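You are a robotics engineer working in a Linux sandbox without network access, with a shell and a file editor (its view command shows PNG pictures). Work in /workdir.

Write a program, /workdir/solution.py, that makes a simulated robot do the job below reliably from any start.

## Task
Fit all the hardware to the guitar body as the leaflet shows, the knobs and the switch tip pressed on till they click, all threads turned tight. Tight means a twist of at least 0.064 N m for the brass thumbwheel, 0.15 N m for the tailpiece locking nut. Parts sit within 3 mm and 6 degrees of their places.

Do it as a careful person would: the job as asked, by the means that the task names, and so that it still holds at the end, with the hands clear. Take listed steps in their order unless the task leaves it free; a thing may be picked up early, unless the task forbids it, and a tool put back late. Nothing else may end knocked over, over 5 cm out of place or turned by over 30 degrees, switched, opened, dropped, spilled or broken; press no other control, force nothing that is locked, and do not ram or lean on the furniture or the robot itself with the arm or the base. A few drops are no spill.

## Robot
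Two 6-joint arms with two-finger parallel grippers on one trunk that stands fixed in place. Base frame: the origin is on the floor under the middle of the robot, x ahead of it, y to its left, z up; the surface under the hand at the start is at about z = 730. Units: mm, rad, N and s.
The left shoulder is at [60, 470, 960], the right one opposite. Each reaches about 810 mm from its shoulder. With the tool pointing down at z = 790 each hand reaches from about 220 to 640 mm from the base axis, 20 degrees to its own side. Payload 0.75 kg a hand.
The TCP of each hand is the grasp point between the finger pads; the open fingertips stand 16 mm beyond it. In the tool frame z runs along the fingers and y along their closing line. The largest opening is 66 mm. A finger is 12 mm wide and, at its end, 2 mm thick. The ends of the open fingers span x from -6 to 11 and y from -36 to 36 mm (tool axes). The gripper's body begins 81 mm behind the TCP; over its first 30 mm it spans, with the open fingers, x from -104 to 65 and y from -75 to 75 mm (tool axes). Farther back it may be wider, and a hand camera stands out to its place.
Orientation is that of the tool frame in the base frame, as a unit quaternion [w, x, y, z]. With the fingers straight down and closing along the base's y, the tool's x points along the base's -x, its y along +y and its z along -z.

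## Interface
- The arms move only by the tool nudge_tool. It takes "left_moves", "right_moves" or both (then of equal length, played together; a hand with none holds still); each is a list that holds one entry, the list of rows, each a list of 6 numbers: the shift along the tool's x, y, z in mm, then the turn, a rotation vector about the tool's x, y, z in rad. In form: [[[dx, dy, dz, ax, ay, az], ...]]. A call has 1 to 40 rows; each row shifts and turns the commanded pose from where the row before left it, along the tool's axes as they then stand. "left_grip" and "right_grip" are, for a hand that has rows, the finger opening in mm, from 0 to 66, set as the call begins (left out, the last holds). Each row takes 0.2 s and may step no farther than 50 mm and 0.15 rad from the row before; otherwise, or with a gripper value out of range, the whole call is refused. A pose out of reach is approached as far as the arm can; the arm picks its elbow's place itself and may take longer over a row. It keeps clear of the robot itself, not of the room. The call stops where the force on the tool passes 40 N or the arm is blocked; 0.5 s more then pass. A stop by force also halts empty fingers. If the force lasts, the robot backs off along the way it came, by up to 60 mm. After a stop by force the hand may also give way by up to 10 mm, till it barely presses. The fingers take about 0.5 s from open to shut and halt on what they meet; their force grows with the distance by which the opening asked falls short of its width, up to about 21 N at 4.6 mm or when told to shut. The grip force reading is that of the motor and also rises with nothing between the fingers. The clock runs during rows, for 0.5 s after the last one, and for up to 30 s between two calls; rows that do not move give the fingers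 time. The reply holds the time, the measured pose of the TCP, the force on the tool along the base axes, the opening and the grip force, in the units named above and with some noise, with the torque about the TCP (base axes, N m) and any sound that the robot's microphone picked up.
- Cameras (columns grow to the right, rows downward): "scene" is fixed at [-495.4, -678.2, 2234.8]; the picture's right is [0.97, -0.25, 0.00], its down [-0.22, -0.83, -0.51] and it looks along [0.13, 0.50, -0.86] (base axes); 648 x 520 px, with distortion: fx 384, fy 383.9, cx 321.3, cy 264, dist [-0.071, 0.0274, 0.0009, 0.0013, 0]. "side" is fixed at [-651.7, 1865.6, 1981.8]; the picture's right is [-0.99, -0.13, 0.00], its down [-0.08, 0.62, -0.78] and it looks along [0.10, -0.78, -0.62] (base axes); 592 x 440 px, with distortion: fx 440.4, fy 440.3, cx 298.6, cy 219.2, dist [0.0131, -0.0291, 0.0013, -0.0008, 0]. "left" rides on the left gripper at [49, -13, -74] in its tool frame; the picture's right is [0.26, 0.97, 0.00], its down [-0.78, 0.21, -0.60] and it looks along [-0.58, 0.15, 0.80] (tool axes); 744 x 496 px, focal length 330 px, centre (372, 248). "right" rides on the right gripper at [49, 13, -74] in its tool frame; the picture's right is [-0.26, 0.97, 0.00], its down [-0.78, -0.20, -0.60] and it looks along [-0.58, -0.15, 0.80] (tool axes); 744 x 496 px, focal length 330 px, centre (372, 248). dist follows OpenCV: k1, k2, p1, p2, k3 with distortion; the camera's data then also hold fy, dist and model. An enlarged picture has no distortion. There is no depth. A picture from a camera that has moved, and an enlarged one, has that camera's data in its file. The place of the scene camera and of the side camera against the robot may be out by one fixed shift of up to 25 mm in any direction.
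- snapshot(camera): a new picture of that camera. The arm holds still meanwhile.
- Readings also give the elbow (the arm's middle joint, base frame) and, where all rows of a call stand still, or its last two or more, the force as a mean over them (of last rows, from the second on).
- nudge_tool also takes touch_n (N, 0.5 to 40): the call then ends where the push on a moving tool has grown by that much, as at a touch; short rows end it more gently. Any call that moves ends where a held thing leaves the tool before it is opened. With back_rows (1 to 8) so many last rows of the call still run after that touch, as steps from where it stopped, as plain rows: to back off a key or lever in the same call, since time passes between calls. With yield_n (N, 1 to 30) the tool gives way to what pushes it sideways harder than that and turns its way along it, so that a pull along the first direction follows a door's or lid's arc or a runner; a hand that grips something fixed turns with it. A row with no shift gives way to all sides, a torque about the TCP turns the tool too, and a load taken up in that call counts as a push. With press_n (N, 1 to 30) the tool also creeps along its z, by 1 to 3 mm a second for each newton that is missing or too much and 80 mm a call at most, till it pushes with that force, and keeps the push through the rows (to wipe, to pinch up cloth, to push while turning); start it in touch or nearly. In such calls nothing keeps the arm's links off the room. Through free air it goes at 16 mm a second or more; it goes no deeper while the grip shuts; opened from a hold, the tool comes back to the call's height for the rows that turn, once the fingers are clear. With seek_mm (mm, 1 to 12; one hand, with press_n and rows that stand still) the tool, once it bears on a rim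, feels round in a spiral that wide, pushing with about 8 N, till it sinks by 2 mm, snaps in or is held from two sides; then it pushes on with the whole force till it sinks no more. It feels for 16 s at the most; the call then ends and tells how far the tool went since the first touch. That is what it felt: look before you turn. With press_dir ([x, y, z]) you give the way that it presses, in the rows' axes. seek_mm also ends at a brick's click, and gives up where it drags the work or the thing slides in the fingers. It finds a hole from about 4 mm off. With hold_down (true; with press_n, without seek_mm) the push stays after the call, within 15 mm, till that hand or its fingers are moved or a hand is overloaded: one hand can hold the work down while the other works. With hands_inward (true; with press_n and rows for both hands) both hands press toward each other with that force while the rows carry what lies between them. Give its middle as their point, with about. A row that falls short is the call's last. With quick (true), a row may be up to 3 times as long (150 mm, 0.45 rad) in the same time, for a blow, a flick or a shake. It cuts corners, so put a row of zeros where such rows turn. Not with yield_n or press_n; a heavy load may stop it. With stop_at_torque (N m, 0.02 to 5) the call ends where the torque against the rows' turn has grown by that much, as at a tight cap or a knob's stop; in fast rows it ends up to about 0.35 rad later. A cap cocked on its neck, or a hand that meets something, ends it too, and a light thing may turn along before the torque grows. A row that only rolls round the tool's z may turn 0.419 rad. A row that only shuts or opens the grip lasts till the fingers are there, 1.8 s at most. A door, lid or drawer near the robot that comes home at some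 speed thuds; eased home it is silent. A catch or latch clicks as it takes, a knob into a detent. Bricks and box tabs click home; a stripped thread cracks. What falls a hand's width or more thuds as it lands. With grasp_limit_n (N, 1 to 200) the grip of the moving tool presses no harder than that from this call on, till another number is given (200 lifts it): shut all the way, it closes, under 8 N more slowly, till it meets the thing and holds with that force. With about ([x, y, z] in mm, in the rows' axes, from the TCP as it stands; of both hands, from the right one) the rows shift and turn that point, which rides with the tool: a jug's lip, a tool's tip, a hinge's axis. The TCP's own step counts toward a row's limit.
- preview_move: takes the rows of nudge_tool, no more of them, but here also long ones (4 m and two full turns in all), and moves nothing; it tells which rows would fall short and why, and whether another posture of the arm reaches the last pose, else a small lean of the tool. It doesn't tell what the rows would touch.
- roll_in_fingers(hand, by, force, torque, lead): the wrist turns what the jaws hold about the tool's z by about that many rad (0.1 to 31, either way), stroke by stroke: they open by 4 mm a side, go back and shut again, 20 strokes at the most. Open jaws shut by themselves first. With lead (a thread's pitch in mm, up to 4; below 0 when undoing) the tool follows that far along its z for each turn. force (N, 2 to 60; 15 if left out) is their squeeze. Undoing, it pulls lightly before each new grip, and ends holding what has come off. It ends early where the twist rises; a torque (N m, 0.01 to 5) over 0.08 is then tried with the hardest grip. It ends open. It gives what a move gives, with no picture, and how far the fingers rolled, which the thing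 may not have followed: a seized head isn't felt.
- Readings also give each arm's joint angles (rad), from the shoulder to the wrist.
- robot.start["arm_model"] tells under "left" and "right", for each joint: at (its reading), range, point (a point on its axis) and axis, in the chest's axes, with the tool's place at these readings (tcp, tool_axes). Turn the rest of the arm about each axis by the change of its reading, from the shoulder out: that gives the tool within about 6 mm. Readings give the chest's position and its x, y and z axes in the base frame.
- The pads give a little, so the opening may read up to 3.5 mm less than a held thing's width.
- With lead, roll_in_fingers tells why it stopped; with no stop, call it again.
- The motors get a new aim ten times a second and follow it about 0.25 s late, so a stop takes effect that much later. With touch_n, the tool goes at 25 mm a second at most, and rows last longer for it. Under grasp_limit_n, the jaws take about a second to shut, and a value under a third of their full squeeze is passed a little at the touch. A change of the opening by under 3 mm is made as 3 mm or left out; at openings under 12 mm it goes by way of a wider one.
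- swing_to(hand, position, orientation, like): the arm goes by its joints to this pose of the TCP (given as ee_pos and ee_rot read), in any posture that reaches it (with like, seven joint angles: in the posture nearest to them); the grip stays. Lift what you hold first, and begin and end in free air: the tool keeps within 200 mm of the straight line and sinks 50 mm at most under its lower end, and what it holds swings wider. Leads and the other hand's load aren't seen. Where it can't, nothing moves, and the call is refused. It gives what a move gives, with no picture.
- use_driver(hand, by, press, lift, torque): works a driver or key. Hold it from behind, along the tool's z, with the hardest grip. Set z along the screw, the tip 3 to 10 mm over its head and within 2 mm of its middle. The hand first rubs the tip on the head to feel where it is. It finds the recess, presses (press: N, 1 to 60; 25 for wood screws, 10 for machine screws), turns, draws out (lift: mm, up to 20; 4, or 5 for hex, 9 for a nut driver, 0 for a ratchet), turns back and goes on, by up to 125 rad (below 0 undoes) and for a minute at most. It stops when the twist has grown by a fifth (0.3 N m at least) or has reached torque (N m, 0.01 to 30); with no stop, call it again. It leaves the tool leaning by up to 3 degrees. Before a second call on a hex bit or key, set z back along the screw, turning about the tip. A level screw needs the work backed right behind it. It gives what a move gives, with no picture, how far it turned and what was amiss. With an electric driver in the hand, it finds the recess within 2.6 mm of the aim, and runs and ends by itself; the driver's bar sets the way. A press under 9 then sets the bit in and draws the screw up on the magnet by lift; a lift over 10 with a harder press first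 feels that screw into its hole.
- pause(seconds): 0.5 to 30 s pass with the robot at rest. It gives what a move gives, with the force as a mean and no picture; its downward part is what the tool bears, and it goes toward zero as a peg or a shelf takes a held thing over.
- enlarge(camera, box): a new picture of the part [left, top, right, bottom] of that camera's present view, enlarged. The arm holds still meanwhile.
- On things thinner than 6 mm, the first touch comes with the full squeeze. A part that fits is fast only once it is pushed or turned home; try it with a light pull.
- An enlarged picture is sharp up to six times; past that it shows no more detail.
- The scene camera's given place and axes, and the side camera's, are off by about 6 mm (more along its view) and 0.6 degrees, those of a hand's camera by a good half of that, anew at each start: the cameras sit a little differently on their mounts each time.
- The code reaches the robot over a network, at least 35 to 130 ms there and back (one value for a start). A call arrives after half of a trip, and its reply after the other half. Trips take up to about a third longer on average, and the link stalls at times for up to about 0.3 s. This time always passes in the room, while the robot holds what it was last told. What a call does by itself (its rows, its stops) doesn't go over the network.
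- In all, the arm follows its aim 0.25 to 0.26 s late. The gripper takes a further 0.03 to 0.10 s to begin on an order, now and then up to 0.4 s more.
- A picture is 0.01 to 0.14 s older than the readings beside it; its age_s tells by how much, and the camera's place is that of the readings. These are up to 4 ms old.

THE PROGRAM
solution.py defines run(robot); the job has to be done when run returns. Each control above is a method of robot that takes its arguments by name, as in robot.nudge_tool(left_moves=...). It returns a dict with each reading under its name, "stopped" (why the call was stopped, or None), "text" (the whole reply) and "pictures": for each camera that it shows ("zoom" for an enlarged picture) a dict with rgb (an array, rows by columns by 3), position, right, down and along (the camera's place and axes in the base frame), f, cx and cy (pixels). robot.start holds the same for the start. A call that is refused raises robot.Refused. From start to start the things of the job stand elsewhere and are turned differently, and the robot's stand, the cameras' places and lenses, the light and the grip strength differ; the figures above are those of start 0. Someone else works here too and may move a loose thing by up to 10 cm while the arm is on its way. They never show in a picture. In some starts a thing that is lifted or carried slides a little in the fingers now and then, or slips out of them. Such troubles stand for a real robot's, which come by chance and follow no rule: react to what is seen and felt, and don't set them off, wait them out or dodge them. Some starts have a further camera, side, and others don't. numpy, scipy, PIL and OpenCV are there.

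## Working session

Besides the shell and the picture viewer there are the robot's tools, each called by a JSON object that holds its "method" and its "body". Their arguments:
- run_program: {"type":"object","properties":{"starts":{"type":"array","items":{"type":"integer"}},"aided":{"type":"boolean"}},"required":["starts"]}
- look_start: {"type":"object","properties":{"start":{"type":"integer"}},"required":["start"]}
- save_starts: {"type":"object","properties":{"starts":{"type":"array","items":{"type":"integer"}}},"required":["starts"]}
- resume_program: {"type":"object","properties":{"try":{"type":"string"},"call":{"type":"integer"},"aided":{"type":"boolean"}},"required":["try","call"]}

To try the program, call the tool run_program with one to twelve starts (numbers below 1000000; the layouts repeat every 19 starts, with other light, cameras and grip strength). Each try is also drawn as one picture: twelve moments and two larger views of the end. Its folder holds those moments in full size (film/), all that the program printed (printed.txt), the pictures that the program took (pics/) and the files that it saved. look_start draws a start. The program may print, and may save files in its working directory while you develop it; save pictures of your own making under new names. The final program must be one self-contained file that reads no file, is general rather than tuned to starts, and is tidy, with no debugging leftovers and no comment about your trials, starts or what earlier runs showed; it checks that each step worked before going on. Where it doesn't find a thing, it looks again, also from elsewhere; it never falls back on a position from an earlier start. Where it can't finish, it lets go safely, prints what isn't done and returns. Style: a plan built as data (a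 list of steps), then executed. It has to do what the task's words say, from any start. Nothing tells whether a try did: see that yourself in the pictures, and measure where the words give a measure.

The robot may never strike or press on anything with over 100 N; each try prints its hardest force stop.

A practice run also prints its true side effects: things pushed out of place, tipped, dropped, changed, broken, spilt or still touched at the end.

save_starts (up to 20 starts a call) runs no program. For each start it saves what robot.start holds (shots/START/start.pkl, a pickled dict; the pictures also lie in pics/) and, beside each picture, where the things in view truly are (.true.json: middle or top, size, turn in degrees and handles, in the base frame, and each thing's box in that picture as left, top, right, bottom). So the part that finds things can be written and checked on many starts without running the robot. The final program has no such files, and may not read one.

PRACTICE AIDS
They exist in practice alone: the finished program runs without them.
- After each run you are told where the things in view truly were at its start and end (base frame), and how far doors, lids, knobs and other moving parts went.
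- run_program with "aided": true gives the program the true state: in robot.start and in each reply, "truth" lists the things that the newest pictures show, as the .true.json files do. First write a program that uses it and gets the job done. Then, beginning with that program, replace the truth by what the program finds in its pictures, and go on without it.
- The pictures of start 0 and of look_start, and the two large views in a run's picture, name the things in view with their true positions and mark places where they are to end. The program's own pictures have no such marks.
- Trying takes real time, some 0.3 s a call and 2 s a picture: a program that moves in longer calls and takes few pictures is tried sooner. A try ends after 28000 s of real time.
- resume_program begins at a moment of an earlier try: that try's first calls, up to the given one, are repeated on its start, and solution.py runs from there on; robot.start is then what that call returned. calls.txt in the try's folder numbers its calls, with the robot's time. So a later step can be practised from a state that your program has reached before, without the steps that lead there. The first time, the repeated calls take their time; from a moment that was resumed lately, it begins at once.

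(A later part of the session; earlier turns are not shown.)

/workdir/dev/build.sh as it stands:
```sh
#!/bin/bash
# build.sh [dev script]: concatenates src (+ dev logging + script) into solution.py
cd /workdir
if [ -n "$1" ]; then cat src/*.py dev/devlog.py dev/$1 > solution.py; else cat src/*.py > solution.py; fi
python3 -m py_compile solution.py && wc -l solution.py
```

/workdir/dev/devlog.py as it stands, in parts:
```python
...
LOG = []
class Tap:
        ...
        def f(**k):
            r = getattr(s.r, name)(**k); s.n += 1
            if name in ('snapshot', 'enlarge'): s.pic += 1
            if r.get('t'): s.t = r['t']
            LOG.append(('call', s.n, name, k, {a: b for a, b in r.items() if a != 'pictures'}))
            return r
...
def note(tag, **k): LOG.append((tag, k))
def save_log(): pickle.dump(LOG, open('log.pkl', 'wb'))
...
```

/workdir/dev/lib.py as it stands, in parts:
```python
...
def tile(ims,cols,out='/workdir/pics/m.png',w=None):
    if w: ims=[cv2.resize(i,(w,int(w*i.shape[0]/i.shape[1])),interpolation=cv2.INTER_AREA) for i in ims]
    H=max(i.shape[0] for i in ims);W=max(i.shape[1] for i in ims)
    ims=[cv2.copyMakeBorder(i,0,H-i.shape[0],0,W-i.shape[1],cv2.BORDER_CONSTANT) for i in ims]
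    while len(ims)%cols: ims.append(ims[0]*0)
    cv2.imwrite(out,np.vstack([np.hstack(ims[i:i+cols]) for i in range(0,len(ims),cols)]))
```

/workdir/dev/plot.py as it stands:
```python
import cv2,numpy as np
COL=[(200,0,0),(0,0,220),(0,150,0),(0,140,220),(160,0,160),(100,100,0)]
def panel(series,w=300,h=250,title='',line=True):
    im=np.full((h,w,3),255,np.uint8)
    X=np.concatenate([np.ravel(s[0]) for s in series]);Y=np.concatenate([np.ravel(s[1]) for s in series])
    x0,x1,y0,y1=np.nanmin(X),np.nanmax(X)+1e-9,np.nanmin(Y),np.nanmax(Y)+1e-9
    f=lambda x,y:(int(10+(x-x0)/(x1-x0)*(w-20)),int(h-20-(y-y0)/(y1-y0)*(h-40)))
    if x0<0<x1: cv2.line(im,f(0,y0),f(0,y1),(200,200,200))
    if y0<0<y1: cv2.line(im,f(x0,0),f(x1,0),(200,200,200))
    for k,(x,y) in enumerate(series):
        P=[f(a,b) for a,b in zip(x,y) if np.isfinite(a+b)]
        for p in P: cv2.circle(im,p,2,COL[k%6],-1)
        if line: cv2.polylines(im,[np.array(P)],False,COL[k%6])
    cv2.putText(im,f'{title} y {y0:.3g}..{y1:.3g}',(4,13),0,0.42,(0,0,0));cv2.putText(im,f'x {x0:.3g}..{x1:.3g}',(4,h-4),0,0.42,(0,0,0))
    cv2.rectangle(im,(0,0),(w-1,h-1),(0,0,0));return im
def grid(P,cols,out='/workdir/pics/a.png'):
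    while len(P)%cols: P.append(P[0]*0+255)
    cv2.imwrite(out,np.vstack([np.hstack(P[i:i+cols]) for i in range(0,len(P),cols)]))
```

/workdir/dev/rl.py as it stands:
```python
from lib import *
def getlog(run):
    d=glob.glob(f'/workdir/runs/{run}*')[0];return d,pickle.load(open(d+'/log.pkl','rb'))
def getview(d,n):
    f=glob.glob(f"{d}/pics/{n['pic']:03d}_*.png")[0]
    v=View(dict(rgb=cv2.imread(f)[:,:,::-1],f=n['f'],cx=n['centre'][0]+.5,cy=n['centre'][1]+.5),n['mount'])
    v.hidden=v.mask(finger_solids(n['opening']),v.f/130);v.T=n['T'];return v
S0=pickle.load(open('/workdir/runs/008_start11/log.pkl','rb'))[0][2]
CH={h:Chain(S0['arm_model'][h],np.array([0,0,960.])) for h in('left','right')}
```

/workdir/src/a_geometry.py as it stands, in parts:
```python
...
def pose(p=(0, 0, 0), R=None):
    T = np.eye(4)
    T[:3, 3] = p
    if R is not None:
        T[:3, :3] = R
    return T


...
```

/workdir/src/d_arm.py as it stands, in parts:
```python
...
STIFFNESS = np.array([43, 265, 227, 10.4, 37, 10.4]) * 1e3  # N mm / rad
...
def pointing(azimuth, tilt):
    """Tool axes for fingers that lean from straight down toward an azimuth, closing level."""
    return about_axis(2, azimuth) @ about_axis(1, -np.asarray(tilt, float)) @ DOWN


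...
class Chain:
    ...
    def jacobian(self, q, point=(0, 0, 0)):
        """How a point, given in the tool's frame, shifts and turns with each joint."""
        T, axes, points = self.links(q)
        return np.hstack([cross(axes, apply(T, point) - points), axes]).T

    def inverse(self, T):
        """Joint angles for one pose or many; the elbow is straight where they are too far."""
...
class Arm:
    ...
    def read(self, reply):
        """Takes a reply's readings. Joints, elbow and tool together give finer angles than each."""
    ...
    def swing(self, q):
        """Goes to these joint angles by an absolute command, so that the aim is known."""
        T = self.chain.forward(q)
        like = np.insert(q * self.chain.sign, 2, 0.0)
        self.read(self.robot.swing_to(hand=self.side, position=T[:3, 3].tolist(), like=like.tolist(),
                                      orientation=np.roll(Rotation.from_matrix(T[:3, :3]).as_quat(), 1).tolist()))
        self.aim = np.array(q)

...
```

{"method": "run_program", "body": {"starts": [7]}}

```text
start 7: the program ran to its end; ended at 280 s after 53 calls; force stops 0; side effects: body sunburst is still touched; picture: runs/010_start7/film.png
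truly, at the start (base frame, mm): maple pickup shim middle [451.0, -140.0, 743.0], turned 79.0 degrees; nickel pickup middle [460.0, -302.0, 740.0], turned -82.0 degrees; pickup surround middle [550.0, -158.0, 750.0], turned -90.0 degrees; maple pickup shim middle [339.0, -188.0, 743.0], turned 170.0 degrees; nickel pickup middle [440.0, -234.0, 749.0], turned -90.0 degrees; pickup surround middle [550.0, -234.0, 750.0], turned -90.0 degrees; six-saddle bridge middle [532.0, 390.0, 752.0], turned 0.0 degrees; tailpiece bar middle [578.0, 390.0, 754.0], turned 0.0 degrees; brass thumbwheel middle [482.0, 440.0, 749.0], turned 90.0 degrees; tailpiece locking nut middle [440.0, 486.0, 739.0], turned 2.0 degrees; brass thumbwheel middle [482.0, 388.0, 749.0], turned 90.0 degrees; tailpiece locking nut middle [430.0, 405.0, 745.0], turned 69.0 degrees; white volume knob middle [371.0, 336.0, 746.0], turned -138.0 degrees; white volume knob middle [285.0, 399.0, 746.0], turned 143.0 degrees; black tone knob middle [270.0, 154.0, 742.0], turned -17.0 degrees; black tone knob middle [317.0, 329.0, 746.0], turned 69.0 degrees
truly, at the end (base frame, mm): maple pickup shim middle [451.0, -140.0, 743.0], turned 79.0 degrees; nickel pickup middle [460.0, -302.0, 740.0], turned -82.0 degrees; pickup surround middle [550.0, -158.0, 750.0], turned -90.0 degrees; maple pickup shim middle [339.0, -188.0, 743.0], turned 170.0 degrees; nickel pickup middle [440.0, -234.0, 749.0], turned -90.0 degrees; pickup surround middle [550.0, -234.0, 750.0], turned -90.0 degrees; six-saddle bridge middle [532.0, 390.0, 752.0], turned 0.0 degrees; tailpiece bar middle [578.0, 390.0, 754.0], turned 0.0 degrees; brass thumbwheel middle [412.0, 148.0, 790.0], turned -59.0 degrees; white volume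 knob middle [371.0, 336.0, 746.0], turned -138.0 degrees; white volume knob middle [285.0, 399.0, 746.0], turned 143.0 degrees; black tone knob middle [270.0, 154.0, 742.0], turned -17.0 degrees; black tone knob middle [317.0, 329.0, 746.0], turned 69.0 degrees; sunburst guitar body middle [449.0, 100.0, 771.0], turned -90.0 degrees; teal job board middle [444.0, 100.0, 740.0], turned -90.0 degrees; yellow power plug middle [543.0, -449.0, 736.0], turned 92.0 degrees
 [ 3.4  -0.1  13.56]
trim 1.5749656728118575
  look l p11 c35 sup 0.95 n306 [0.09 0.29 0.38] [-0.02 -0.02  0.03] sd [0.09 0.08 0.08]
trim 0.3554270077623783
down 2 [ 0.27 -0.62 -3.05] [0.37 1.07 4.07] []
down 3.5 [ 0.05 -0.33 -4.94] [ 0.12 -0.01  2.8 ] []
down 5 [ 0.08 -0.23 -5.84] [ 0.85 -1.33  3.05] []
down 6.5 [-0.16  0.13 -7.21] [ 0.77 -1.29  2.98] []
down 8 [-0.06  0.02 -9.13] [-6.35  5.76  1.96] []
  look l p13 c46 sup 0.95 n291 [-0.08  0.   -0.17] [0.   0.06 0.01] sd [0.09 0.07 0.07]
c in hand [-0.05  0.09  0.01] [-0.76 -0.47  0.  ] 0.7745098039215687 [ 3.36 -0.01 13.56]
[-0.05  0.01 -9.3 ]
CALL 47
t: 102.7
left_ee_pos: [413.6, 156.9, 797.8]
left_ee_rot: [-0.027, 0.948, 0.318, -0.008]
left_contact_force: [-0.4, 0.9, 0.4]
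left_mean force: [0.15, 0.07, 0.3]
left_wrist_torque: [0.08, 0.04, -0.13]
left_gripper_width: 65.9
left_gripper_force: 0.0
left_joint angles: [0.73, 0.661, 0.0, 1.484, -0.016, 1.051, -1.758]
left_elbow: [232.0, 316.0, 1159.9]
right_ee_pos: [298.0, -400.1, 995.7]
right_ee_rot: [-0.009, 0.001, 1.0, -0.002]
right_contact_force: [0.6, 1.1, -0.8]
right_mean force: [0.42, 0.29, -0.2]
right_wrist_torque: [-0.01, 0.01, -0.04]
right_gripper_width: 65.9
right_gripper_force: 0.1
ri [  2.43   2.59 -19.39] 65.9
t: 190.0
left_ee_pos: [416.9, 162.0, 799.0]
left_ee_rot: [-0.029, 0.984, -0.176, -0.02]
left_contact_force: [-1.6, 5.9, 5.1]
left_mean force: [-1.78, 5.43, 5.41]
left_wrist_torque: [0.01, 0.09, 0.06]
left_gripper_width: 65.5
left_gripper_force: 0.0
left_joint angles: [0.724, 0.661, 0.0, 1.478, -0.033, 1.065, -2.756]
left_elbow: [233.0, 317.1, 1160.0]
right_ee_pos: [298.0, -400.2, 995.9]
right_ee_rot: [-0.008, 0.0, 1.0, -0.001]
right_contact_force: [0.5, 0.3, -0.2]
right_mean force: [0.05, 0.03, 0.18]
right_wrist_torque: [-0.02, -0.02, -0.01]
right_gripper_width: 65.9
right_gripper_force: 0.0
r [  6.16   4.73 -18.16] 65.5
t: 279.6
left_ee_pos: [420.2, 162.2, 800.1]
left_ee_rot: [-0.037, 0.943, -0.33, -0.023]
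left_contact_force: [3.1, 2.5, 5.9]
left_mean force: [2.27, 2.62, 6.0]
left_wrist_torque: [-0.08, 0.06, -0.07]
left_gripper_width: 65.3
left_gripper_force: 0.1
left_joint angles: [0.728, 0.672, 0.0, 1.456, -0.056, 1.086, -3.06]
left_elbow: [233.9, 314.8, 1157.9]
right_ee_pos: [298.0, -400.2, 995.9]
right_ee_rot: [-0.008, 0.0, 1.0, -0.001]
right_contact_force: [-0.1, 0.7, 0.4]
right_mean force: [0.05, 0.02, 0.08]
right_wrist_torque: [0.03, -0.05, 0.03]
right_gripper_width: 65.9
right_gripper_force: 0.1
right [  9.02   4.1  -17.13] 65.3
```

```bash
cd /workdir/runs/010_start7; head -18 printed.txt | cut -c1-200; cd ../../dev; python3 - <<'E'
from rl import *
d,L=getlog('010')
for e in L:
    if e[0]=='call' and e[2]=='roll_in_fingers': print(e[4]['stopped'],'|',e[4]['text'].split('chest axes')[1][50:],{k:v for k,v in e[4].items() if not k.startswith(('left_','right_','text','chest'))})
fs=[d+'/'+n+'.jpg' for n in('wheel','a','b','c')]+sorted(glob.glob(d+'/pics/*.png'))[-7:-6]+sorted(glob.glob(d+'/pics/*.png'))[-3:]
tile([cv2.imread(f) for f in fs],4,w=480)
E
```

```text
mount 1.0 [-1.3   1.9  -4.48]
fk check [0.16 0.14 0.08] True /workdir/runs/010_start7
after swing aim-q mrad [ -2.61  -3.54 -23.73   0.18   6.75  -1.81] [ -3.6  -15.92  -0.45  -1.74  -3.41  -4.41]
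  look l p1 c4 sup 0.98 n728 [  -0.4  -108.55    0.51] [-1.39 -3.38 -3.37] sd [0.52 0.24 0.19]
  look l p2 c6 sup 0.99 n499 [-3.98  1.65 -0.22] [ 0.24 -0.04 -0.1 ] sd [0.37 0.25 0.24]
  look l p3 c8 sup 0.98 n335 [-0.39  0.08 -0.17] [ 0.22  0.02 -0.09] sd [0.41 0.47 0.16]
  look l p4 c10 sup 0.98 n356 [-0.02 -0.24 -0.12] [-0.12 -0.08  0.13] sd [0.3  0.26 0.12]
  look l p5 c12 sup 0.94 n399 [ 0.01 -0.46  0.16] [-0.04  0.03 -0.26] sd [0.2  0.13 0.13]
  look l p6 c15 sup 0.73 n33 [-0.44  0.85 -0.18] [0.06 0.05 0.08] sd [2.35 1.31 1.7 ]
wheel [ 32.77 288.02   7.61] 0.8923076923076924
trim 0.17882839020182756 [ 0.13 -0.14  1.88 -0.    0.01 -0.  ]
width 18.9
a in hand [ 0.25 -0.79  0.52] [ 1.19 -0.13 -0.  ] 0.8823529411764706 [ 3.37 -0.03 13.52]
  look l p9 c28 sup 0.94 n338 [-0.15 -0.93  0.08] [-0.14  0.06 -0.03] sd [0.1  0.07 0.08]
b in hand [ 0.04 -0.06  0.04] [ 0.55  0.56 -0.  ] 0.6336633663366337 [ 3.4  -0.1  13.56]
trim 1.5749656728118575
  look l p11 c35 sup 0.95 n306 [0.09 0.29 0.38] [-0.02 -0.02  0.03] sd [0.09 0.08 0.08]
trim 0.3554270077623783
the twist at the wrist rose to the torque asked for | 0]]
fingers rolled: 0.332
strokes: 2
stopped: the twist at the wrist rose to the torque asked for {'stopped': 'the twist at the wrist rose to the torque asked for', 't': 102.7, 'fingers rolled': 0.332, 'strokes': 2}
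the twist at the wrist rose to the torque asked for | 0]]
fingers rolled: 1.152
strokes: 4
stopped: the twist at the wrist rose to the torque asked for {'stopped': 'the twist at the wrist rose to the torque asked for', 't': 190.0, 'fingers rolled': 1.152, 'strokes': 4}
the twist at the wrist rose to the torque asked for | 0]]
fingers rolled: 0.017
strokes: 3
stopped: the twist at the wrist rose to the torque asked for {'stopped': 'the twist at the wrist rose to the torque asked for', 't': 279.6, 'fingers rolled': 0.017, 'strokes': 3}
```

View /workdir/pics/m.png

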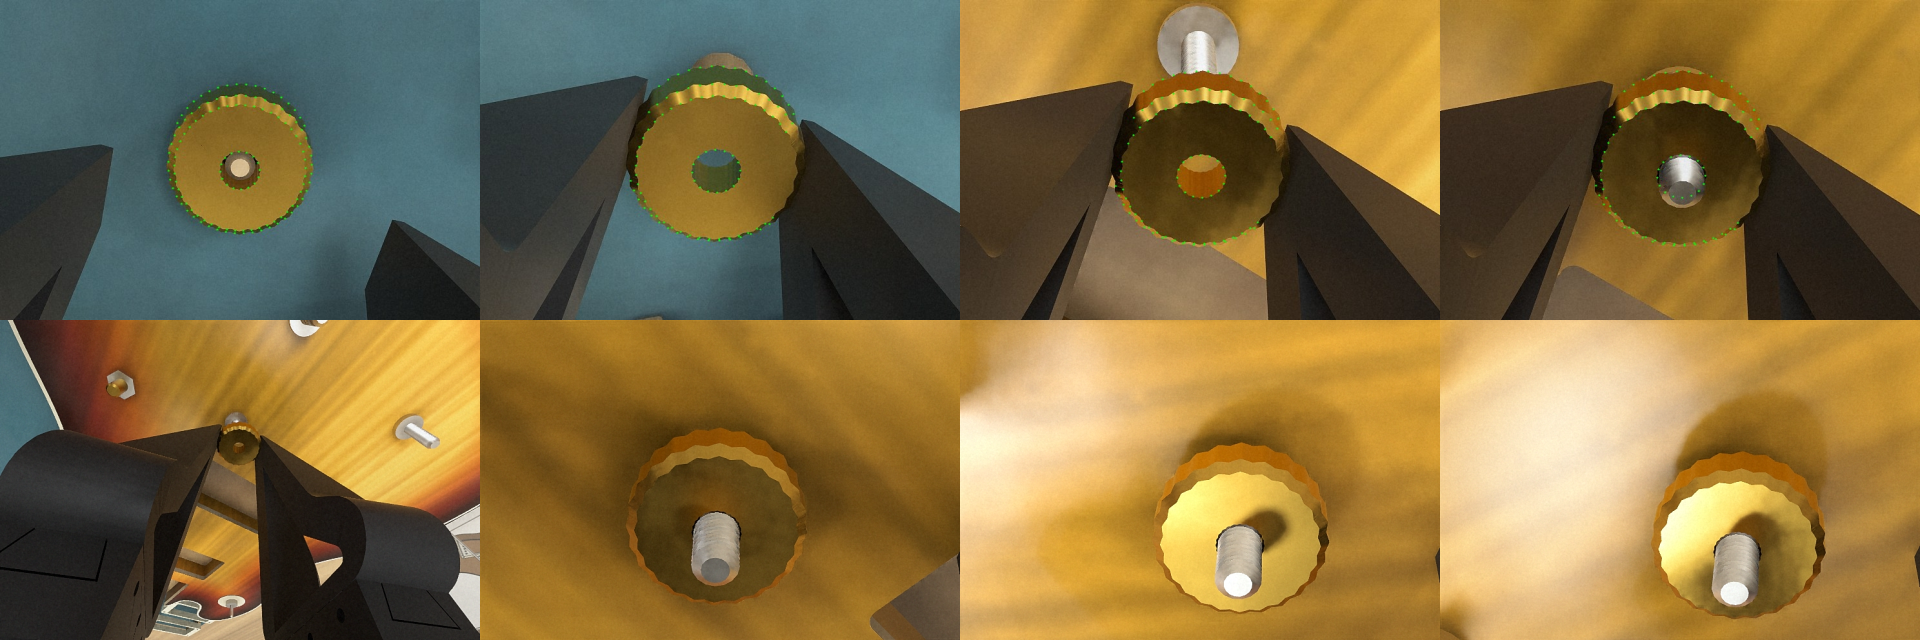

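```bash
cd /workdir/dev; cat > fl.py <<'E'
from rl import *
np.set_printoptions(precision=1,formatter={'float':lambda x:'%5.1f'%x})
d,L=getlog(sys.argv[1]);a,b=int(sys.argv[2]),int(sys.argv[3]);last=None
for e in L:
    if e[0]=='follow' and a<=e[1]['call']<=b:
        n=e[1];w=n['path'][-1]-n['q0']
        print(n['call'],len(n['path']),'want',np.clip(w*1000,-99,99),'err',(n['q']-n['path'][-1])*1000,'aim-q',(n['aim']-n['q'])*1000,'miss',-n['miss'][:3])
E
python3 fl.py 010 0 50
```

```text
5 12 want [ 99.0 -99.0  99.0 -56.8 -99.0  99.0] err [  0.2   1.0   2.6  -2.1  -2.3  -0.6] aim-q [  4.8 -21.0  -6.6  -0.2   0.3   5.1] miss [ -0.3  -0.1  -1.1]
7 10 want [ 81.1  99.0 -99.0  28.2   6.3  99.0] err [ -2.3  -1.4  -0.7   3.2   1.2  -2.3] aim-q [  7.2  -5.3 -19.1   0.6   2.4   7.2] miss [ -0.2  -0.4   0.8]
9 27 want [-37.1  25.3 -33.2 -99.0  52.1 -99.0] err [  1.2   3.0  -5.7  -1.6   2.8   6.6] aim-q [ -4.7  -8.7 -13.6  -1.5   0.0  -9.1] miss [  1.0  -0.4   0.4]
11 11 want [ 90.1 -99.0  99.0  99.0 -99.0  99.0] err [  4.7  -2.9   1.6  -5.1   0.1   1.1] aim-q [  1.0 -18.9  -2.9   7.7  -3.3   0.8] miss [  0.1   1.4   0.6]
13 8 want [ 99.0  99.0 -99.0 -99.0  99.0  99.0] err [ -5.0   3.4  -6.6   5.9   2.7  -6.9] aim-q [  7.3  -9.2  -9.9  -4.3  -2.0   8.0] miss [  1.2  -1.4   0.1]
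14 7 want [  5.0  99.0  38.3  -5.5 -99.0   6.2] err [  0.6  -1.7   2.3   0.0  -0.9   5.8] aim-q [  5.3  -6.4  -0.1  -2.6  -4.2   0.1] miss [ -0.4   0.3   0.2]
17 7 want [ -1.8  48.9  12.7  -1.3 -74.2  -5.1] err [ -0.1  -1.6   1.3  -0.7   2.6  -6.8] aim-q [ -4.4  -5.4  -0.8  -1.8  -7.0  -0.4] miss [ -0.8  -0.0   0.4]
18 1 want [  0.0   0.0   0.0   1.1  -3.7   0.0] err [ -0.3   1.9   1.6   1.8  -3.1  -0.0] aim-q [ -4.1  -7.3  -2.4   0.7  -3.2  -0.3] miss [ -0.4   0.2  -1.2]
19 1 want [  0.0   0.0   0.0  -1.0  -1.9   0.0] err [ -1.1   0.3   2.3  -3.0  -6.8  -0.4] aim-q [ -3.0  -7.6  -4.7  -0.4   2.7   0.1] miss [  0.2  -1.0  -0.6]
20 1 want [  0.0   0.0   0.0   6.3   1.8   0.0] err [ -0.0  -0.1   0.4   5.6   2.7  -0.1] aim-q [ -3.0  -7.5  -5.1  -2.2   2.0   0.2] miss [ -0.5   0.9  -0.1]
21 1 want [  0.0   0.0   0.0  -5.5  -3.4   0.0] err [  0.1   0.8   0.2   0.8  -0.8   0.3] aim-q [ -3.1  -8.4  -5.3  -5.9  -0.4  -0.1] miss [ -0.0   0.2  -0.4]
23 7 want [ -0.0 -44.5  -1.9  -0.2  46.5   0.3] err [  1.8  12.1  -6.4  -2.0   8.7  -0.3] aim-q [ -4.5 -32.0  -8.0   0.2  -5.3   0.2] miss [ -1.3   0.7  -3.9]
25 5 want [  0.0 -99.0 -59.1  -0.4  99.0   0.7] err [  0.3   4.4   2.9  -4.6  -0.8  -0.1] aim-q [ -4.8 -32.8 -12.8  -1.1  -1.9  -0.3] miss [ -1.4  -0.4  -2.7]
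26 11 want [-99.0  99.0 -99.0  27.7  82.8  99.0] err [  0.5 -12.5   7.2   1.4  -4.2   6.7] aim-q [ -4.9  -4.9 -19.2   0.7   2.0  -0.1] miss [  0.1   0.6   4.1]
27 6 want [ -0.5  70.2  30.0  -0.2 -90.8  -9.4] err [  1.2  -4.2   2.5   0.2  -1.9   2.7] aim-q [ -5.6  -4.5  -5.4   0.7  -1.3  -9.7] miss [  0.5   0.4   1.4]
30 4 want [ -2.4  10.5  20.8   8.5 -39.6  -9.4] err [  1.6   2.2  -4.0  -2.4   2.6  -1.1] aim-q [ -6.4  -7.9  -0.7   3.5  -4.5  -7.9] miss [  0.7  -0.1  -0.0]
31 1 want [  0.0   0.0   0.0  -1.9   2.5   0.0] err [ -0.6   0.1   8.2   1.6  -5.7  -1.7] aim-q [ -5.8  -8.0  -8.9  -3.4   6.0  -6.2] miss [ -1.3   1.2  -2.2]
32 1 want [  0.0   0.0   0.0   0.3  -8.4   0.0] err [ -0.3   1.7  -0.2   0.3   3.5  -0.5] aim-q [ -5.4  -9.7  -8.7  -4.1  -3.2  -5.7] miss [ -0.7   0.5  -0.8]
33 1 want [  0.0   0.0   0.0   0.5  -4.3   0.0] err [ -0.3   1.0  -0.8  -0.4   4.5  -0.1] aim-q [ -5.2 -10.7  -7.9   2.0  -6.6  -5.7] miss [ -0.7   0.4  -0.3]
34 1 want [  0.0   0.0   0.0   1.1  -3.8   0.0] err [  0.4   1.4   0.3   1.2  -8.7  -1.4] aim-q [ -5.6 -12.1  -8.2   0.7   3.5  -4.2] miss [  1.3  -0.7  -0.7]
36 1 want [  0.0   0.0   0.0  -3.8   6.6   0.0] err [ -0.2   0.1  -0.3   0.9   6.3  -1.1] aim-q [ -5.4 -12.2  -7.9  -4.4  -1.5  -3.1] miss [ -0.8   0.8   0.0]
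37 1 want [  0.0   0.0   0.0  -0.4  -5.8   0.0] err [ -0.0   0.3  -0.2   0.0   5.3   0.0] aim-q [ -5.3 -12.4  -7.7  -4.2  -8.9  -3.2] miss [ -0.8   0.7  -0.1]
38 1 want [  0.0   0.0   0.0   0.1  -5.3   0.0] err [  0.2   0.2  -0.0  -5.6  -2.3   0.3] aim-q [ -5.5 -12.6  -7.7   1.4  -5.1  -3.4] miss [ -0.3  -0.9  -0.1]
39 1 want [  0.0   0.0   0.0   5.0   2.2   0.0] err [ -0.2   0.1   0.2   0.7  -2.1  -0.3] aim-q [ -5.3 -12.7  -7.8  -0.3   0.3  -3.1] miss [  0.3  -0.2  -0.1]
41 2 want [  0.0   3.5   1.2   0.1  -4.7  -0.2] err [ -0.8   0.8  -0.5   0.7  -1.0   0.5] aim-q [ -4.5  -8.1  -1.4  -1.1  -3.4  -3.4] miss [ -0.0  -0.4  -0.3]
42 2 want [  0.8   1.9   1.3  -0.6  -2.6  -0.6] err [ -0.3   1.4  -0.0  -0.3  -0.5   0.3] aim-q [  4.4  -8.6  -1.9  -4.3  -3.8  -3.1] miss [ -0.2  -0.1  -0.6]
43 2 want [  0.3   1.3   0.9   0.4  -3.0  -0.4] err [ -0.2  -0.8   1.6  -0.2  -1.5   0.4] aim-q [  4.3  -6.5  -4.3   0.1  -2.8  -3.1] miss [ -0.2   0.0  -0.0]
44 2 want [  0.2   3.4  -0.8   0.3  -2.0  -0.6] err [  0.1  -2.3   4.0  -0.2  -2.5   0.6] aim-q [  4.1  -5.0  -7.5   0.1  -1.8  -3.1] miss [ -0.4   0.4   0.1]
45 2 want [ -0.1   5.0  -3.2   0.3  -1.0  -0.7] err [  0.0  -0.3   1.9  -0.3  -1.2   0.7] aim-q [  4.1  -6.9 -17.8   0.1  -3.2  -3.1] miss [ -0.3   0.2  -0.3]
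```

```bash
cd /workdir/dev; python3 dyn.py >/dev/null; python3 - <<'E'
from rl import *
np.set_printoptions(precision=2,formatter={'float':lambda x:'%6.2f'%x})
d,L=getlog('010');calls={e[1]:e for e in L if e[0]=='call'}
for e in L:
    if e[0]=='follow' and 26<e[1]['call']<46:
        n=e[1];r=calls[n['call']][4];J=CH['left'].jacobian(n['q']);F=np.array(r.get('left_mean force',r['left_contact_force']));M=np.array(r['left_wrist_torque'])
        Jw=CH['left'].jacobian(n['q'],(0,0,-199.7))
        print(n['call'],r['t'],'aim-q',(n['aim']-n['q'])*1000,'tauF',-J[:3].T@F/1000,'tauM',-J[3:,3:].T@M)
E
```

```text
27 43.7 aim-q [ -5.64  -4.46  -5.45   0.71  -1.31  -9.75] tauF [ -0.40   1.35   1.14  -0.14   0.29  -0.00] tauM [ -0.11  -0.15  -0.13]
30 45.6 aim-q [ -6.36  -7.92  -0.71   3.50  -4.51  -7.87] tauF [  0.05   1.59   1.35   0.02   0.35  -0.00] tauM [  0.04  -0.12  -0.02]
31 46.7 aim-q [ -5.75  -8.04  -8.93  -3.42   5.99  -6.19] tauF [  0.18   0.85   0.62   0.07   0.11   0.00] tauM [ -0.03   0.06  -0.05]
32 47.8 aim-q [ -5.45  -9.72  -8.69  -4.07  -3.23  -5.72] tauF [ -0.17   0.30  -0.89  -0.06  -0.77  -0.00] tauM [ -0.03  -0.11  -0.07]
33 48.8 aim-q [ -5.17 -10.69  -7.91   2.05  -6.64  -5.65] tauF [  0.13   0.43  -0.86   0.05  -0.79  -0.00] tauM [ -0.04  -0.04  -0.08]
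34 49.8 aim-q [ -5.56 -12.07  -8.20   0.74   3.45  -4.24] tauF [ -0.08   1.01   1.08  -0.03   0.39  -0.00] tauM [  0.02  -0.15  -0.06]
36 51.0 aim-q [ -5.36 -12.15  -7.87  -4.44  -1.51  -3.13] tauF [ -0.68  -0.45  -2.00  -0.25  -1.28  -0.00] tauM [ -0.10   0.15  -0.06]
37 52.0 aim-q [ -5.33 -12.43  -7.70  -4.17  -8.94  -3.16] tauF [ -0.27  -0.32  -2.57  -0.10  -1.75  -0.00] tauM [ -0.05  -0.14  -0.11]
38 53.0 aim-q [ -5.54 -12.60  -7.67   1.37  -5.08  -3.42] tauF [ -0.26   0.35  -0.06  -0.09  -0.18  -0.00] tauM [ -0.06  -0.12   0.02]
39 54.0 aim-q [ -5.35 -12.68  -7.84  -0.32   0.29  -3.14] tauF [ -0.14   0.23  -0.24  -0.05  -0.27  -0.00] tauM [  0.07   0.13   0.02]
41 55.4 aim-q [ -4.50  -8.05  -1.43  -1.11  -3.36  -3.45] tauF [ -0.50   1.87   0.87  -0.18  -0.11  -0.00] tauM [ -0.03  -0.15  -0.08]
42 56.6 aim-q [  4.44  -8.62  -1.87  -4.34  -3.82  -3.10] tauF [ -0.03   1.35   0.73  -0.01   0.00  -0.00] tauM [ -0.02  -0.14  -0.05]
43 58.0 aim-q [  4.28  -6.51  -4.32   0.15  -2.82  -3.11] tauF [  0.20   1.68   1.30   0.08   0.29  -0.00] tauM [ -0.09  -0.10  -0.10]
44 59.2 aim-q [  4.06  -4.99  -7.52   0.11  -1.80  -3.15] tauF [  0.21   1.64   1.26   0.08   0.27  -0.00] tauM [ -0.02  -0.13  -0.07]
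45 60.4 aim-q [  4.08  -6.93 -17.82   0.11  -3.16  -3.15] tauF [ -0.04  -0.39  -2.59  -0.02  -1.72   0.00] tauM [ -0.04  -0.11  -0.09]
```

View /workdir/pics/a.png

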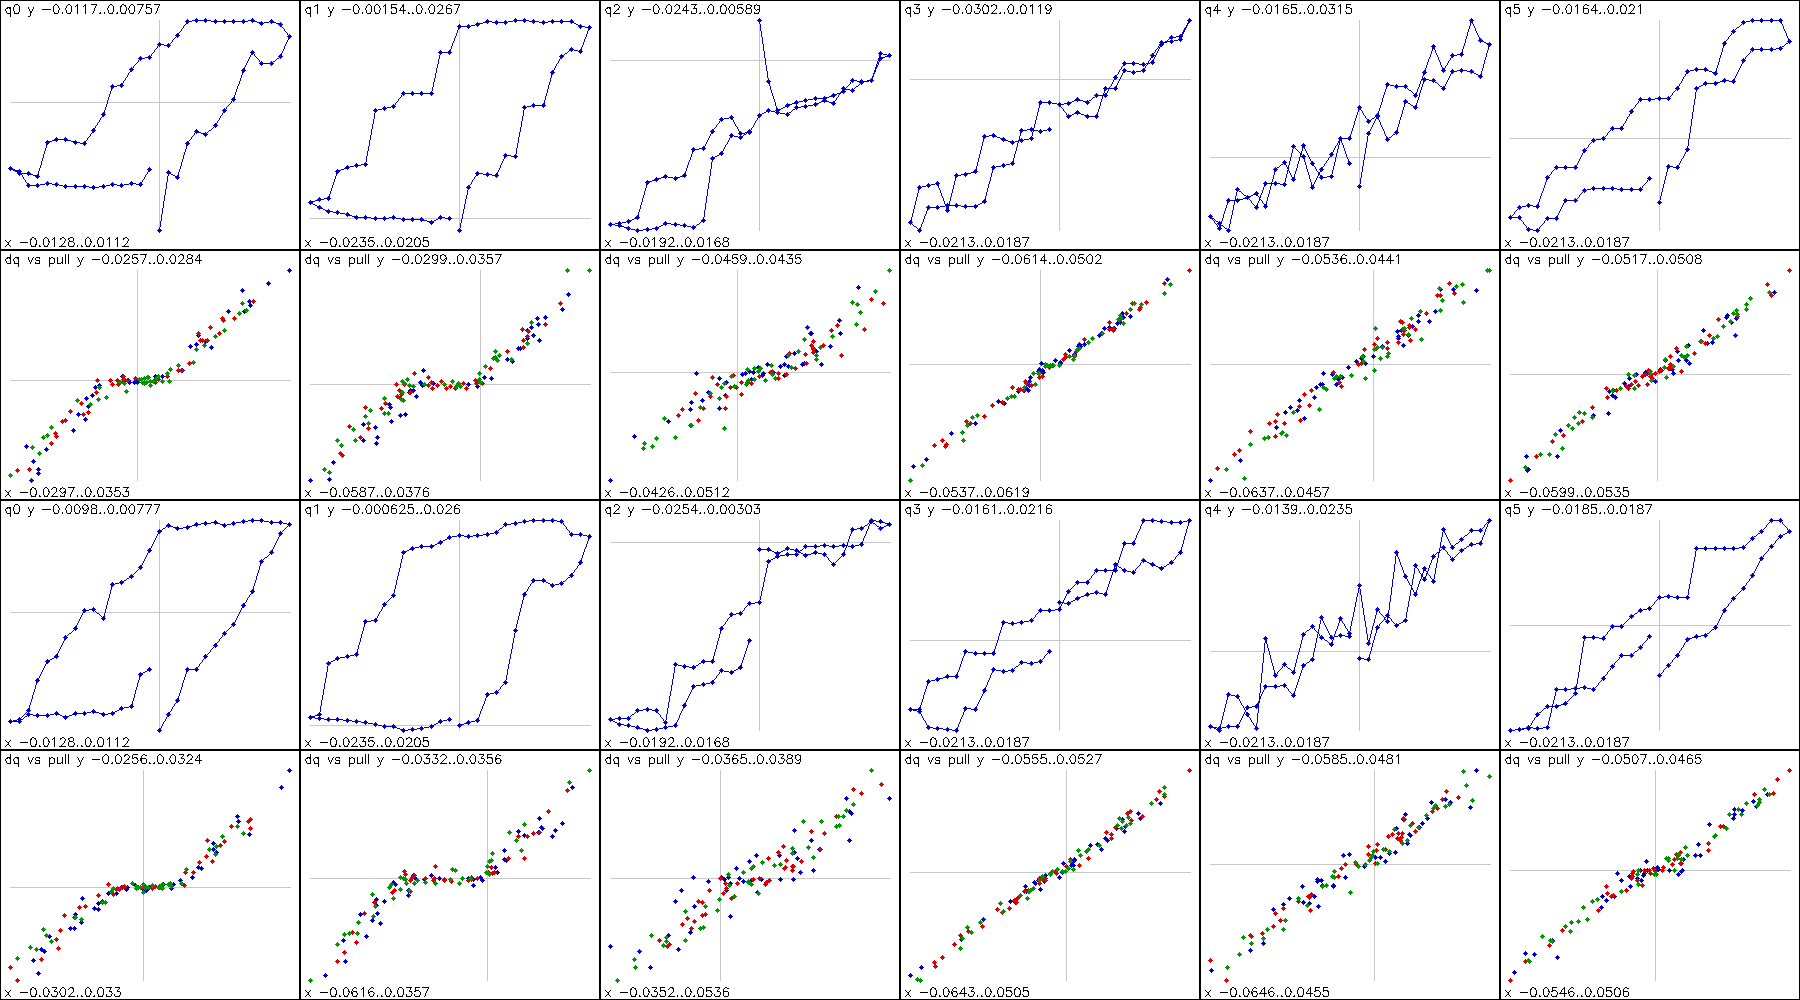

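```bash
cd /workdir; cat > dev/x2.py <<'E'
def body(robot):
    L = Arm(robot,'left'); q = L.chain.inverse(pose((420,200,860), pointing(-0.6,0))); L.swing(q)
    def series(tag, f, n=14):
        Q=[];F=[]
        for i in range(n): L.read(f(i)); Q.append(L.q*1000); F.append(L.force)
        Q=np.array(Q); note('series',name=tag,Q=Q,F=np.array(F))
        print(tag,'sd step',np.diff(Q,axis=0).std(0),'F sd',np.std(F,0),'q4',(Q[:,4]-Q[:,4].mean()).round().astype(int))
    z=[0.]*6; N=lambda rows,**k: robot.nudge_tool(left_moves=[rows],**k)
    series('zero1', lambda i:N([z]))
    series('zero4', lambda i:N([z]*4))
    series('tiny', lambda i:N([[0.01*(-1)**i,0,0,0,0,0]]))
    series('tinyturn', lambda i:N([[0,0,0,0,0.0001*(-1)**i,0]]))
    series('there-back', lambda i:N([[0.5,0,0,0,0,0],[-0.5,0,0,0,0,0]]))
    series('there-back+4', lambda i:N([[0.5,0,0,0,0,0],[-0.5,0,0,0,0,0]]+[z]*4))
    series('big there-back', lambda i:N([[0,0,-10,0,0,0],[0,0,5,0,0,0],[0,0,3,0,0,0],[0,0,2,0,0,0],z]))
    series('touch', lambda i:N([[0.5,0,0,0,0,0],[-0.5,0,0,0,0,0]],touch_n=30))
    series('pause', lambda i:robot.pause(seconds=0.5))
    series('other hand', lambda i:robot.nudge_tool(right_moves=[[[0.5*(-1)**i,0,0,0,0,0]]]))
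    def sw(i): L.swing(q); return LOG[-1][4]
    series('swing', sw)
def run(robot):
    try: body(Tap(robot))
    except Exception: traceback.print_exc(file=__import__('sys').stdout)
    save_log()
E
dev/build.sh x2.py
```

```text
968 solution.py
```

{"method": "run_program", "body": {"starts": [7]}}

```text
start 7: the program ran to its end; ended at 171 s after 155 calls; force stops 0; side effects: none; picture: runs/011_start7/film.png
truly, at the start (base frame, mm): maple pickup shim middle [451.0, -140.0, 743.0], turned 79.0 degrees; nickel pickup middle [460.0, -302.0, 740.0], turned -82.0 degrees; pickup surround middle [550.0, -158.0, 750.0], turned -90.0 degrees; maple pickup shim middle [339.0, -188.0, 743.0], turned 170.0 degrees; nickel pickup middle [440.0, -234.0, 749.0], turned -90.0 degrees; pickup surround middle [550.0, -234.0, 750.0], turned -90.0 degrees; six-saddle bridge middle [532.0, 390.0, 752.0], turned 0.0 degrees; tailpiece bar middle [578.0, 390.0, 754.0], turned 0.0 degrees; brass thumbwheel middle [482.0, 440.0, 749.0], turned 90.0 degrees; tailpiece locking nut middle [440.0, 486.0, 739.0], turned 2.0 degrees; brass thumbwheel middle [482.0, 388.0, 749.0], turned 90.0 degrees; tailpiece locking nut middle [430.0, 405.0, 745.0], turned 69.0 degrees; white volume knob middle [371.0, 336.0, 746.0], turned -138.0 degrees; white volume knob middle [285.0, 399.0, 746.0], turned 143.0 degrees; black tone knob middle [270.0, 154.0, 742.0], turned -17.0 degrees; black tone knob middle [317.0, 329.0, 746.0], turned 69.0 degrees
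truly, at the end (base frame, mm): maple pickup shim middle [451.0, -140.0, 743.0], turned 79.0 degrees; nickel pickup middle [460.0, -302.0, 740.0], turned -82.0 degrees; pickup surround middle [550.0, -158.0, 750.0], turned -90.0 degrees; maple pickup shim middle [339.0, -188.0, 743.0], turned 170.0 degrees; nickel pickup middle [440.0, -234.0, 749.0], turned -90.0 degrees; pickup surround middle [550.0, -234.0, 750.0], turned -90.0 degrees; six-saddle bridge middle [532.0, 390.0, 752.0], turned 0.0 degrees; tailpiece bar middle [578.0, 390.0, 754.0], turned 0.0 degrees; brass thumbwheel middle [482.0, 440.0, 749.0], turned 90.0 degrees; tailpiece locking nut middle [440.0, 486.0, 739.0], turned 2.0 degrees; brass thumbwheel middle [482.0, 388.0, 749.0], turned 90.0 degrees; tailpiece locking nut middle [430.0, 405.0, 745.0], turned 69.0 degrees; white volume knob middle [371.0, 336.0, 746.0], turned -138.0 degrees; white volume knob middle [285.0, 399.0, 746.0], turned 143.0 degrees; black tone knob middle [270.0, 154.0, 742.0], turned -17.0 degrees; black tone knob middle [317.0, 329.0, 746.0], turned 69.0 degrees
zero1 sd step [0.18 0.24 0.36 0.16 0.44 0.44] F sd [0.91 0.73 0.12] q4 [ 0  0  0  0  0  1  0  0  0  0  0  0  0 -2]
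zero4 sd step [0.24 0.3  0.28 0.25 0.22 0.13] F sd [0.66 0.49 0.14] q4 [0 0 0 0 0 0 0 0 0 0 0 0 0 0]
tiny sd step [0.04 0.04 0.04 0.05 0.04 0.44] F sd [0.26 0.24 0.16] q4 [0 0 0 0 0 0 0 0 0 0 0 0 0 0]
tinyturn sd step [0.04 0.09 0.09 0.07 0.06 0.12] F sd [0.48 0.44 0.58] q4 [0 0 0 0 0 0 0 0 0 0 0 0 0 0]
there-back sd step [0.15 0.14 0.22 0.16 0.7  0.04] F sd [1.68 1.53 0.86] q4 [ 1  1  1  0  0  0  0  0  0  0 -1  1 -1 -1]
there-back+4 sd step [0.09 0.06 0.12 0.19 0.18 0.04] F sd [1.39 0.96 0.32] q4 [0 0 0 0 0 0 0 0 0 0 0 0 0 0]
big there-back sd step [0.21 0.23 1.18 0.13 2.06 0.05] F sd [1.09 0.91 0.5 ] q4 [ 0  1  1  1  1  1  1  0 -1 -5 -2  0  2 -2]
touch sd step [0.14 0.09 0.24 0.12 0.43 0.43] F sd [1.09 1.04 0.5 ] q4 [ 0  0  0  1  0  0  0  0  0  0  0  0 -1 -1]
pause sd step [0.18 0.31 0.34 0.16 0.18 0.1 ] F sd [0.1  0.27 0.22] q4 [0 0 0 0 0 0 0 0 0 0 0 0 0 0]
other hand sd step [0.02 0.03 0.03 0.03 0.07 0.01] F sd [0.53 0.39 0.65] q4 [0 0 0 0 0 0 0 0 0 0 0 0 0 0]
swing sd step [0.02 0.1  0.24 0.04 0.13 0.  ] F sd [0.61 0.69 0.56] q4 [0 0 0 0 0 0 0 0 0 0 0 0 0 0]
```

```bash
cd /workdir/dev; python3 - <<'E'
from rl import *
from plot import *
d,L=getlog('011');S=[e[1] for e in L if e[0]=='series']
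Q=np.vstack([s['Q'] for s in S]);F=np.vstack([s['F'] for s in S]);J=CH['left'].jacobian(Q[0]/1000)
C=[e[4] for e in L if e[0]=='call'][1:];M=np.array([c['left_wrist_torque'] for c in C])
tau=-F@J[:3,:3]/1000;tw=-M@J[3:,3:];x=np.arange(len(Q))/14
P=[]
for j in range(6):
    real=(np.c_[tau,tw][:,j]*1e6/STIFFNESS[j]+Q[:,j])
    P.append(panel([(x,Q[:,j]-Q[0,j]),(x,real-Q[0,j])],w=900,h=300,title=f'q{j} blue, q+tau/K red'))
grid(P,2)
E
```

```text
(no output)
```

View /workdir/pics/a.png

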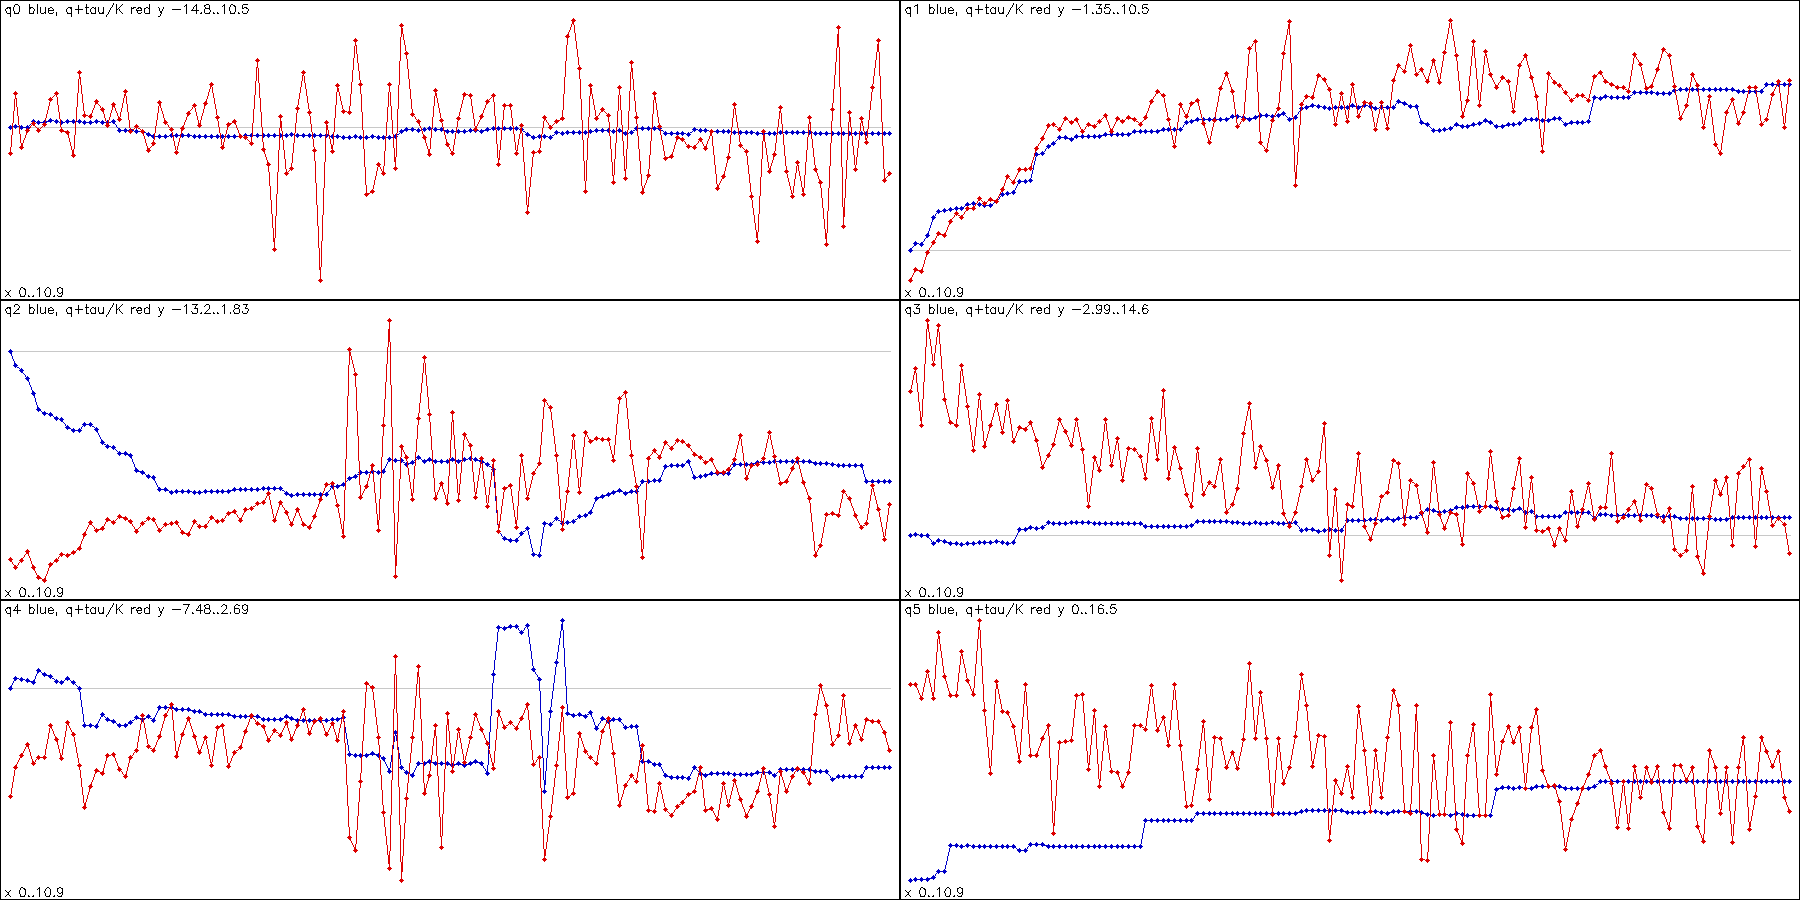

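```bash
cd /workdir; cat > dev/x2.py <<'E'
def body(robot):
    L = Arm(robot,'left'); q = L.chain.inverse(pose((420,200,860), pointing(-0.6,0))); L.swing(q); robot.pause(seconds=25)
    J = L.chain.jacobian(q)
    def series(tag, f, n=12):
        A=[]
        for i in range(n): L.read(f(i)); A.append(J[:3,:3]@(L.q[:3]-J[:3,:3].T@L.force/STIFFNESS[:3]))
        print(tag,'aim sd',np.diff(A,axis=0).std(0)/1.41)
    z=np.zeros(6); N=lambda rows,**k: robot.nudge_tool(left_moves=[np.array(list(rows)+[z]*3).tolist()],**k)
    e=np.eye(6)
    series('zero', lambda i:N([z]))
    for s in (0.04,0.09,0.19,0.35,0.6,1.5): series(f'shift {s}', lambda i:N([e[0]*s,-e[0]*s]))
    series('10x0.04', lambda i:N([e[0]*.04]*8+[-e[0]*.04]*8))
    for s in (0.001,0.004): series(f'turn {s}', lambda i:N([e[4]*s,-e[4]*s]))
    for s in (0.0005,0.003): series(f'turn about {s}', lambda i:N([e[4]*s,-e[4]*s],about=[0,0,-200]))
    series('roll', lambda i:N([e[5]*.05,-e[5]*.05]))
    series('1.5 then .04', lambda i:N([e[0]*1.5,-e[0]*1.5,e[0]*.04,-e[0]*.04]))
def run(robot):
    try: body(Tap(robot))
    except Exception: traceback.print_exc(file=__import__('sys').stdout)
    save_log()
E
dev/build.sh x2.py
```

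```text
964 solution.py
```

{"method": "run_program", "body": {"starts": [7]}}

```text
start 7: the program ran to its end; ended at 336 s after 170 calls; force stops 0; side effects: none; picture: runs/012_start7/film.png
truly, at the start (base frame, mm): maple pickup shim middle [451.0, -140.0, 743.0], turned 79.0 degrees; nickel pickup middle [460.0, -302.0, 740.0], turned -82.0 degrees; pickup surround middle [550.0, -158.0, 750.0], turned -90.0 degrees; maple pickup shim middle [339.0, -188.0, 743.0], turned 170.0 degrees; nickel pickup middle [440.0, -234.0, 749.0], turned -90.0 degrees; pickup surround middle [550.0, -234.0, 750.0], turned -90.0 degrees; six-saddle bridge middle [532.0, 390.0, 752.0], turned 0.0 degrees; tailpiece bar middle [578.0, 390.0, 754.0], turned 0.0 degrees; brass thumbwheel middle [482.0, 440.0, 749.0], turned 90.0 degrees; tailpiece locking nut middle [440.0, 486.0, 739.0], turned 2.0 degrees; brass thumbwheel middle [482.0, 388.0, 749.0], turned 90.0 degrees; tailpiece locking nut middle [430.0, 405.0, 745.0], turned 69.0 degrees; white volume knob middle [371.0, 336.0, 746.0], turned -138.0 degrees; white volume knob middle [285.0, 399.0, 746.0], turned 143.0 degrees; black tone knob middle [270.0, 154.0, 742.0], turned -17.0 degrees; black tone knob middle [317.0, 329.0, 746.0], turned 69.0 degrees
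truly, at the end (base frame, mm): maple pickup shim middle [451.0, -140.0, 743.0], turned 79.0 degrees; nickel pickup middle [460.0, -302.0, 740.0], turned -82.0 degrees; pickup surround middle [550.0, -158.0, 750.0], turned -90.0 degrees; maple pickup shim middle [339.0, -188.0, 743.0], turned 170.0 degrees; nickel pickup middle [440.0, -234.0, 749.0], turned -90.0 degrees; pickup surround middle [550.0, -234.0, 750.0], turned -90.0 degrees; six-saddle bridge middle [532.0, 390.0, 752.0], turned 0.0 degrees; tailpiece bar middle [578.0, 390.0, 754.0], turned 0.0 degrees; brass thumbwheel middle [482.0, 440.0, 749.0], turned 90.0 degrees; tailpiece locking nut middle [440.0, 486.0, 739.0], turned 2.0 degrees; brass thumbwheel middle [482.0, 388.0, 749.0], turned 90.0 degrees; tailpiece locking nut middle [430.0, 405.0, 745.0], turned 69.0 degrees; white volume knob middle [371.0, 336.0, 746.0], turned -138.0 degrees; white volume knob middle [285.0, 399.0, 746.0], turned 143.0 degrees; black tone knob middle [270.0, 154.0, 742.0], turned -17.0 degrees; black tone knob middle [317.0, 329.0, 746.0], turned 69.0 degrees
zero aim sd [0.32 0.39 0.13]
shift 0.04 aim sd [0.27 0.37 0.18]
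shift 0.09 aim sd [0.6  1.01 0.85]
shift 0.19 aim sd [1.12 0.87 0.51]
shift 0.35 aim sd [0.73 0.84 0.94]
shift 0.6 aim sd [0.58 0.89 0.94]
shift 1.5 aim sd [0.68 0.96 0.75]
10x0.04 aim sd [0.23 0.33 0.17]
turn 0.001 aim sd [0.53 0.69 0.28]
turn 0.004 aim sd [0.92 0.66 0.64]
turn about 0.0005 aim sd [0.41 0.82 0.75]
turn about 0.003 aim sd [0.61 1.13 0.81]
roll aim sd [0.93 1.02 0.94]
1.5 then .04 aim sd [0.6  0.77 0.67]
```

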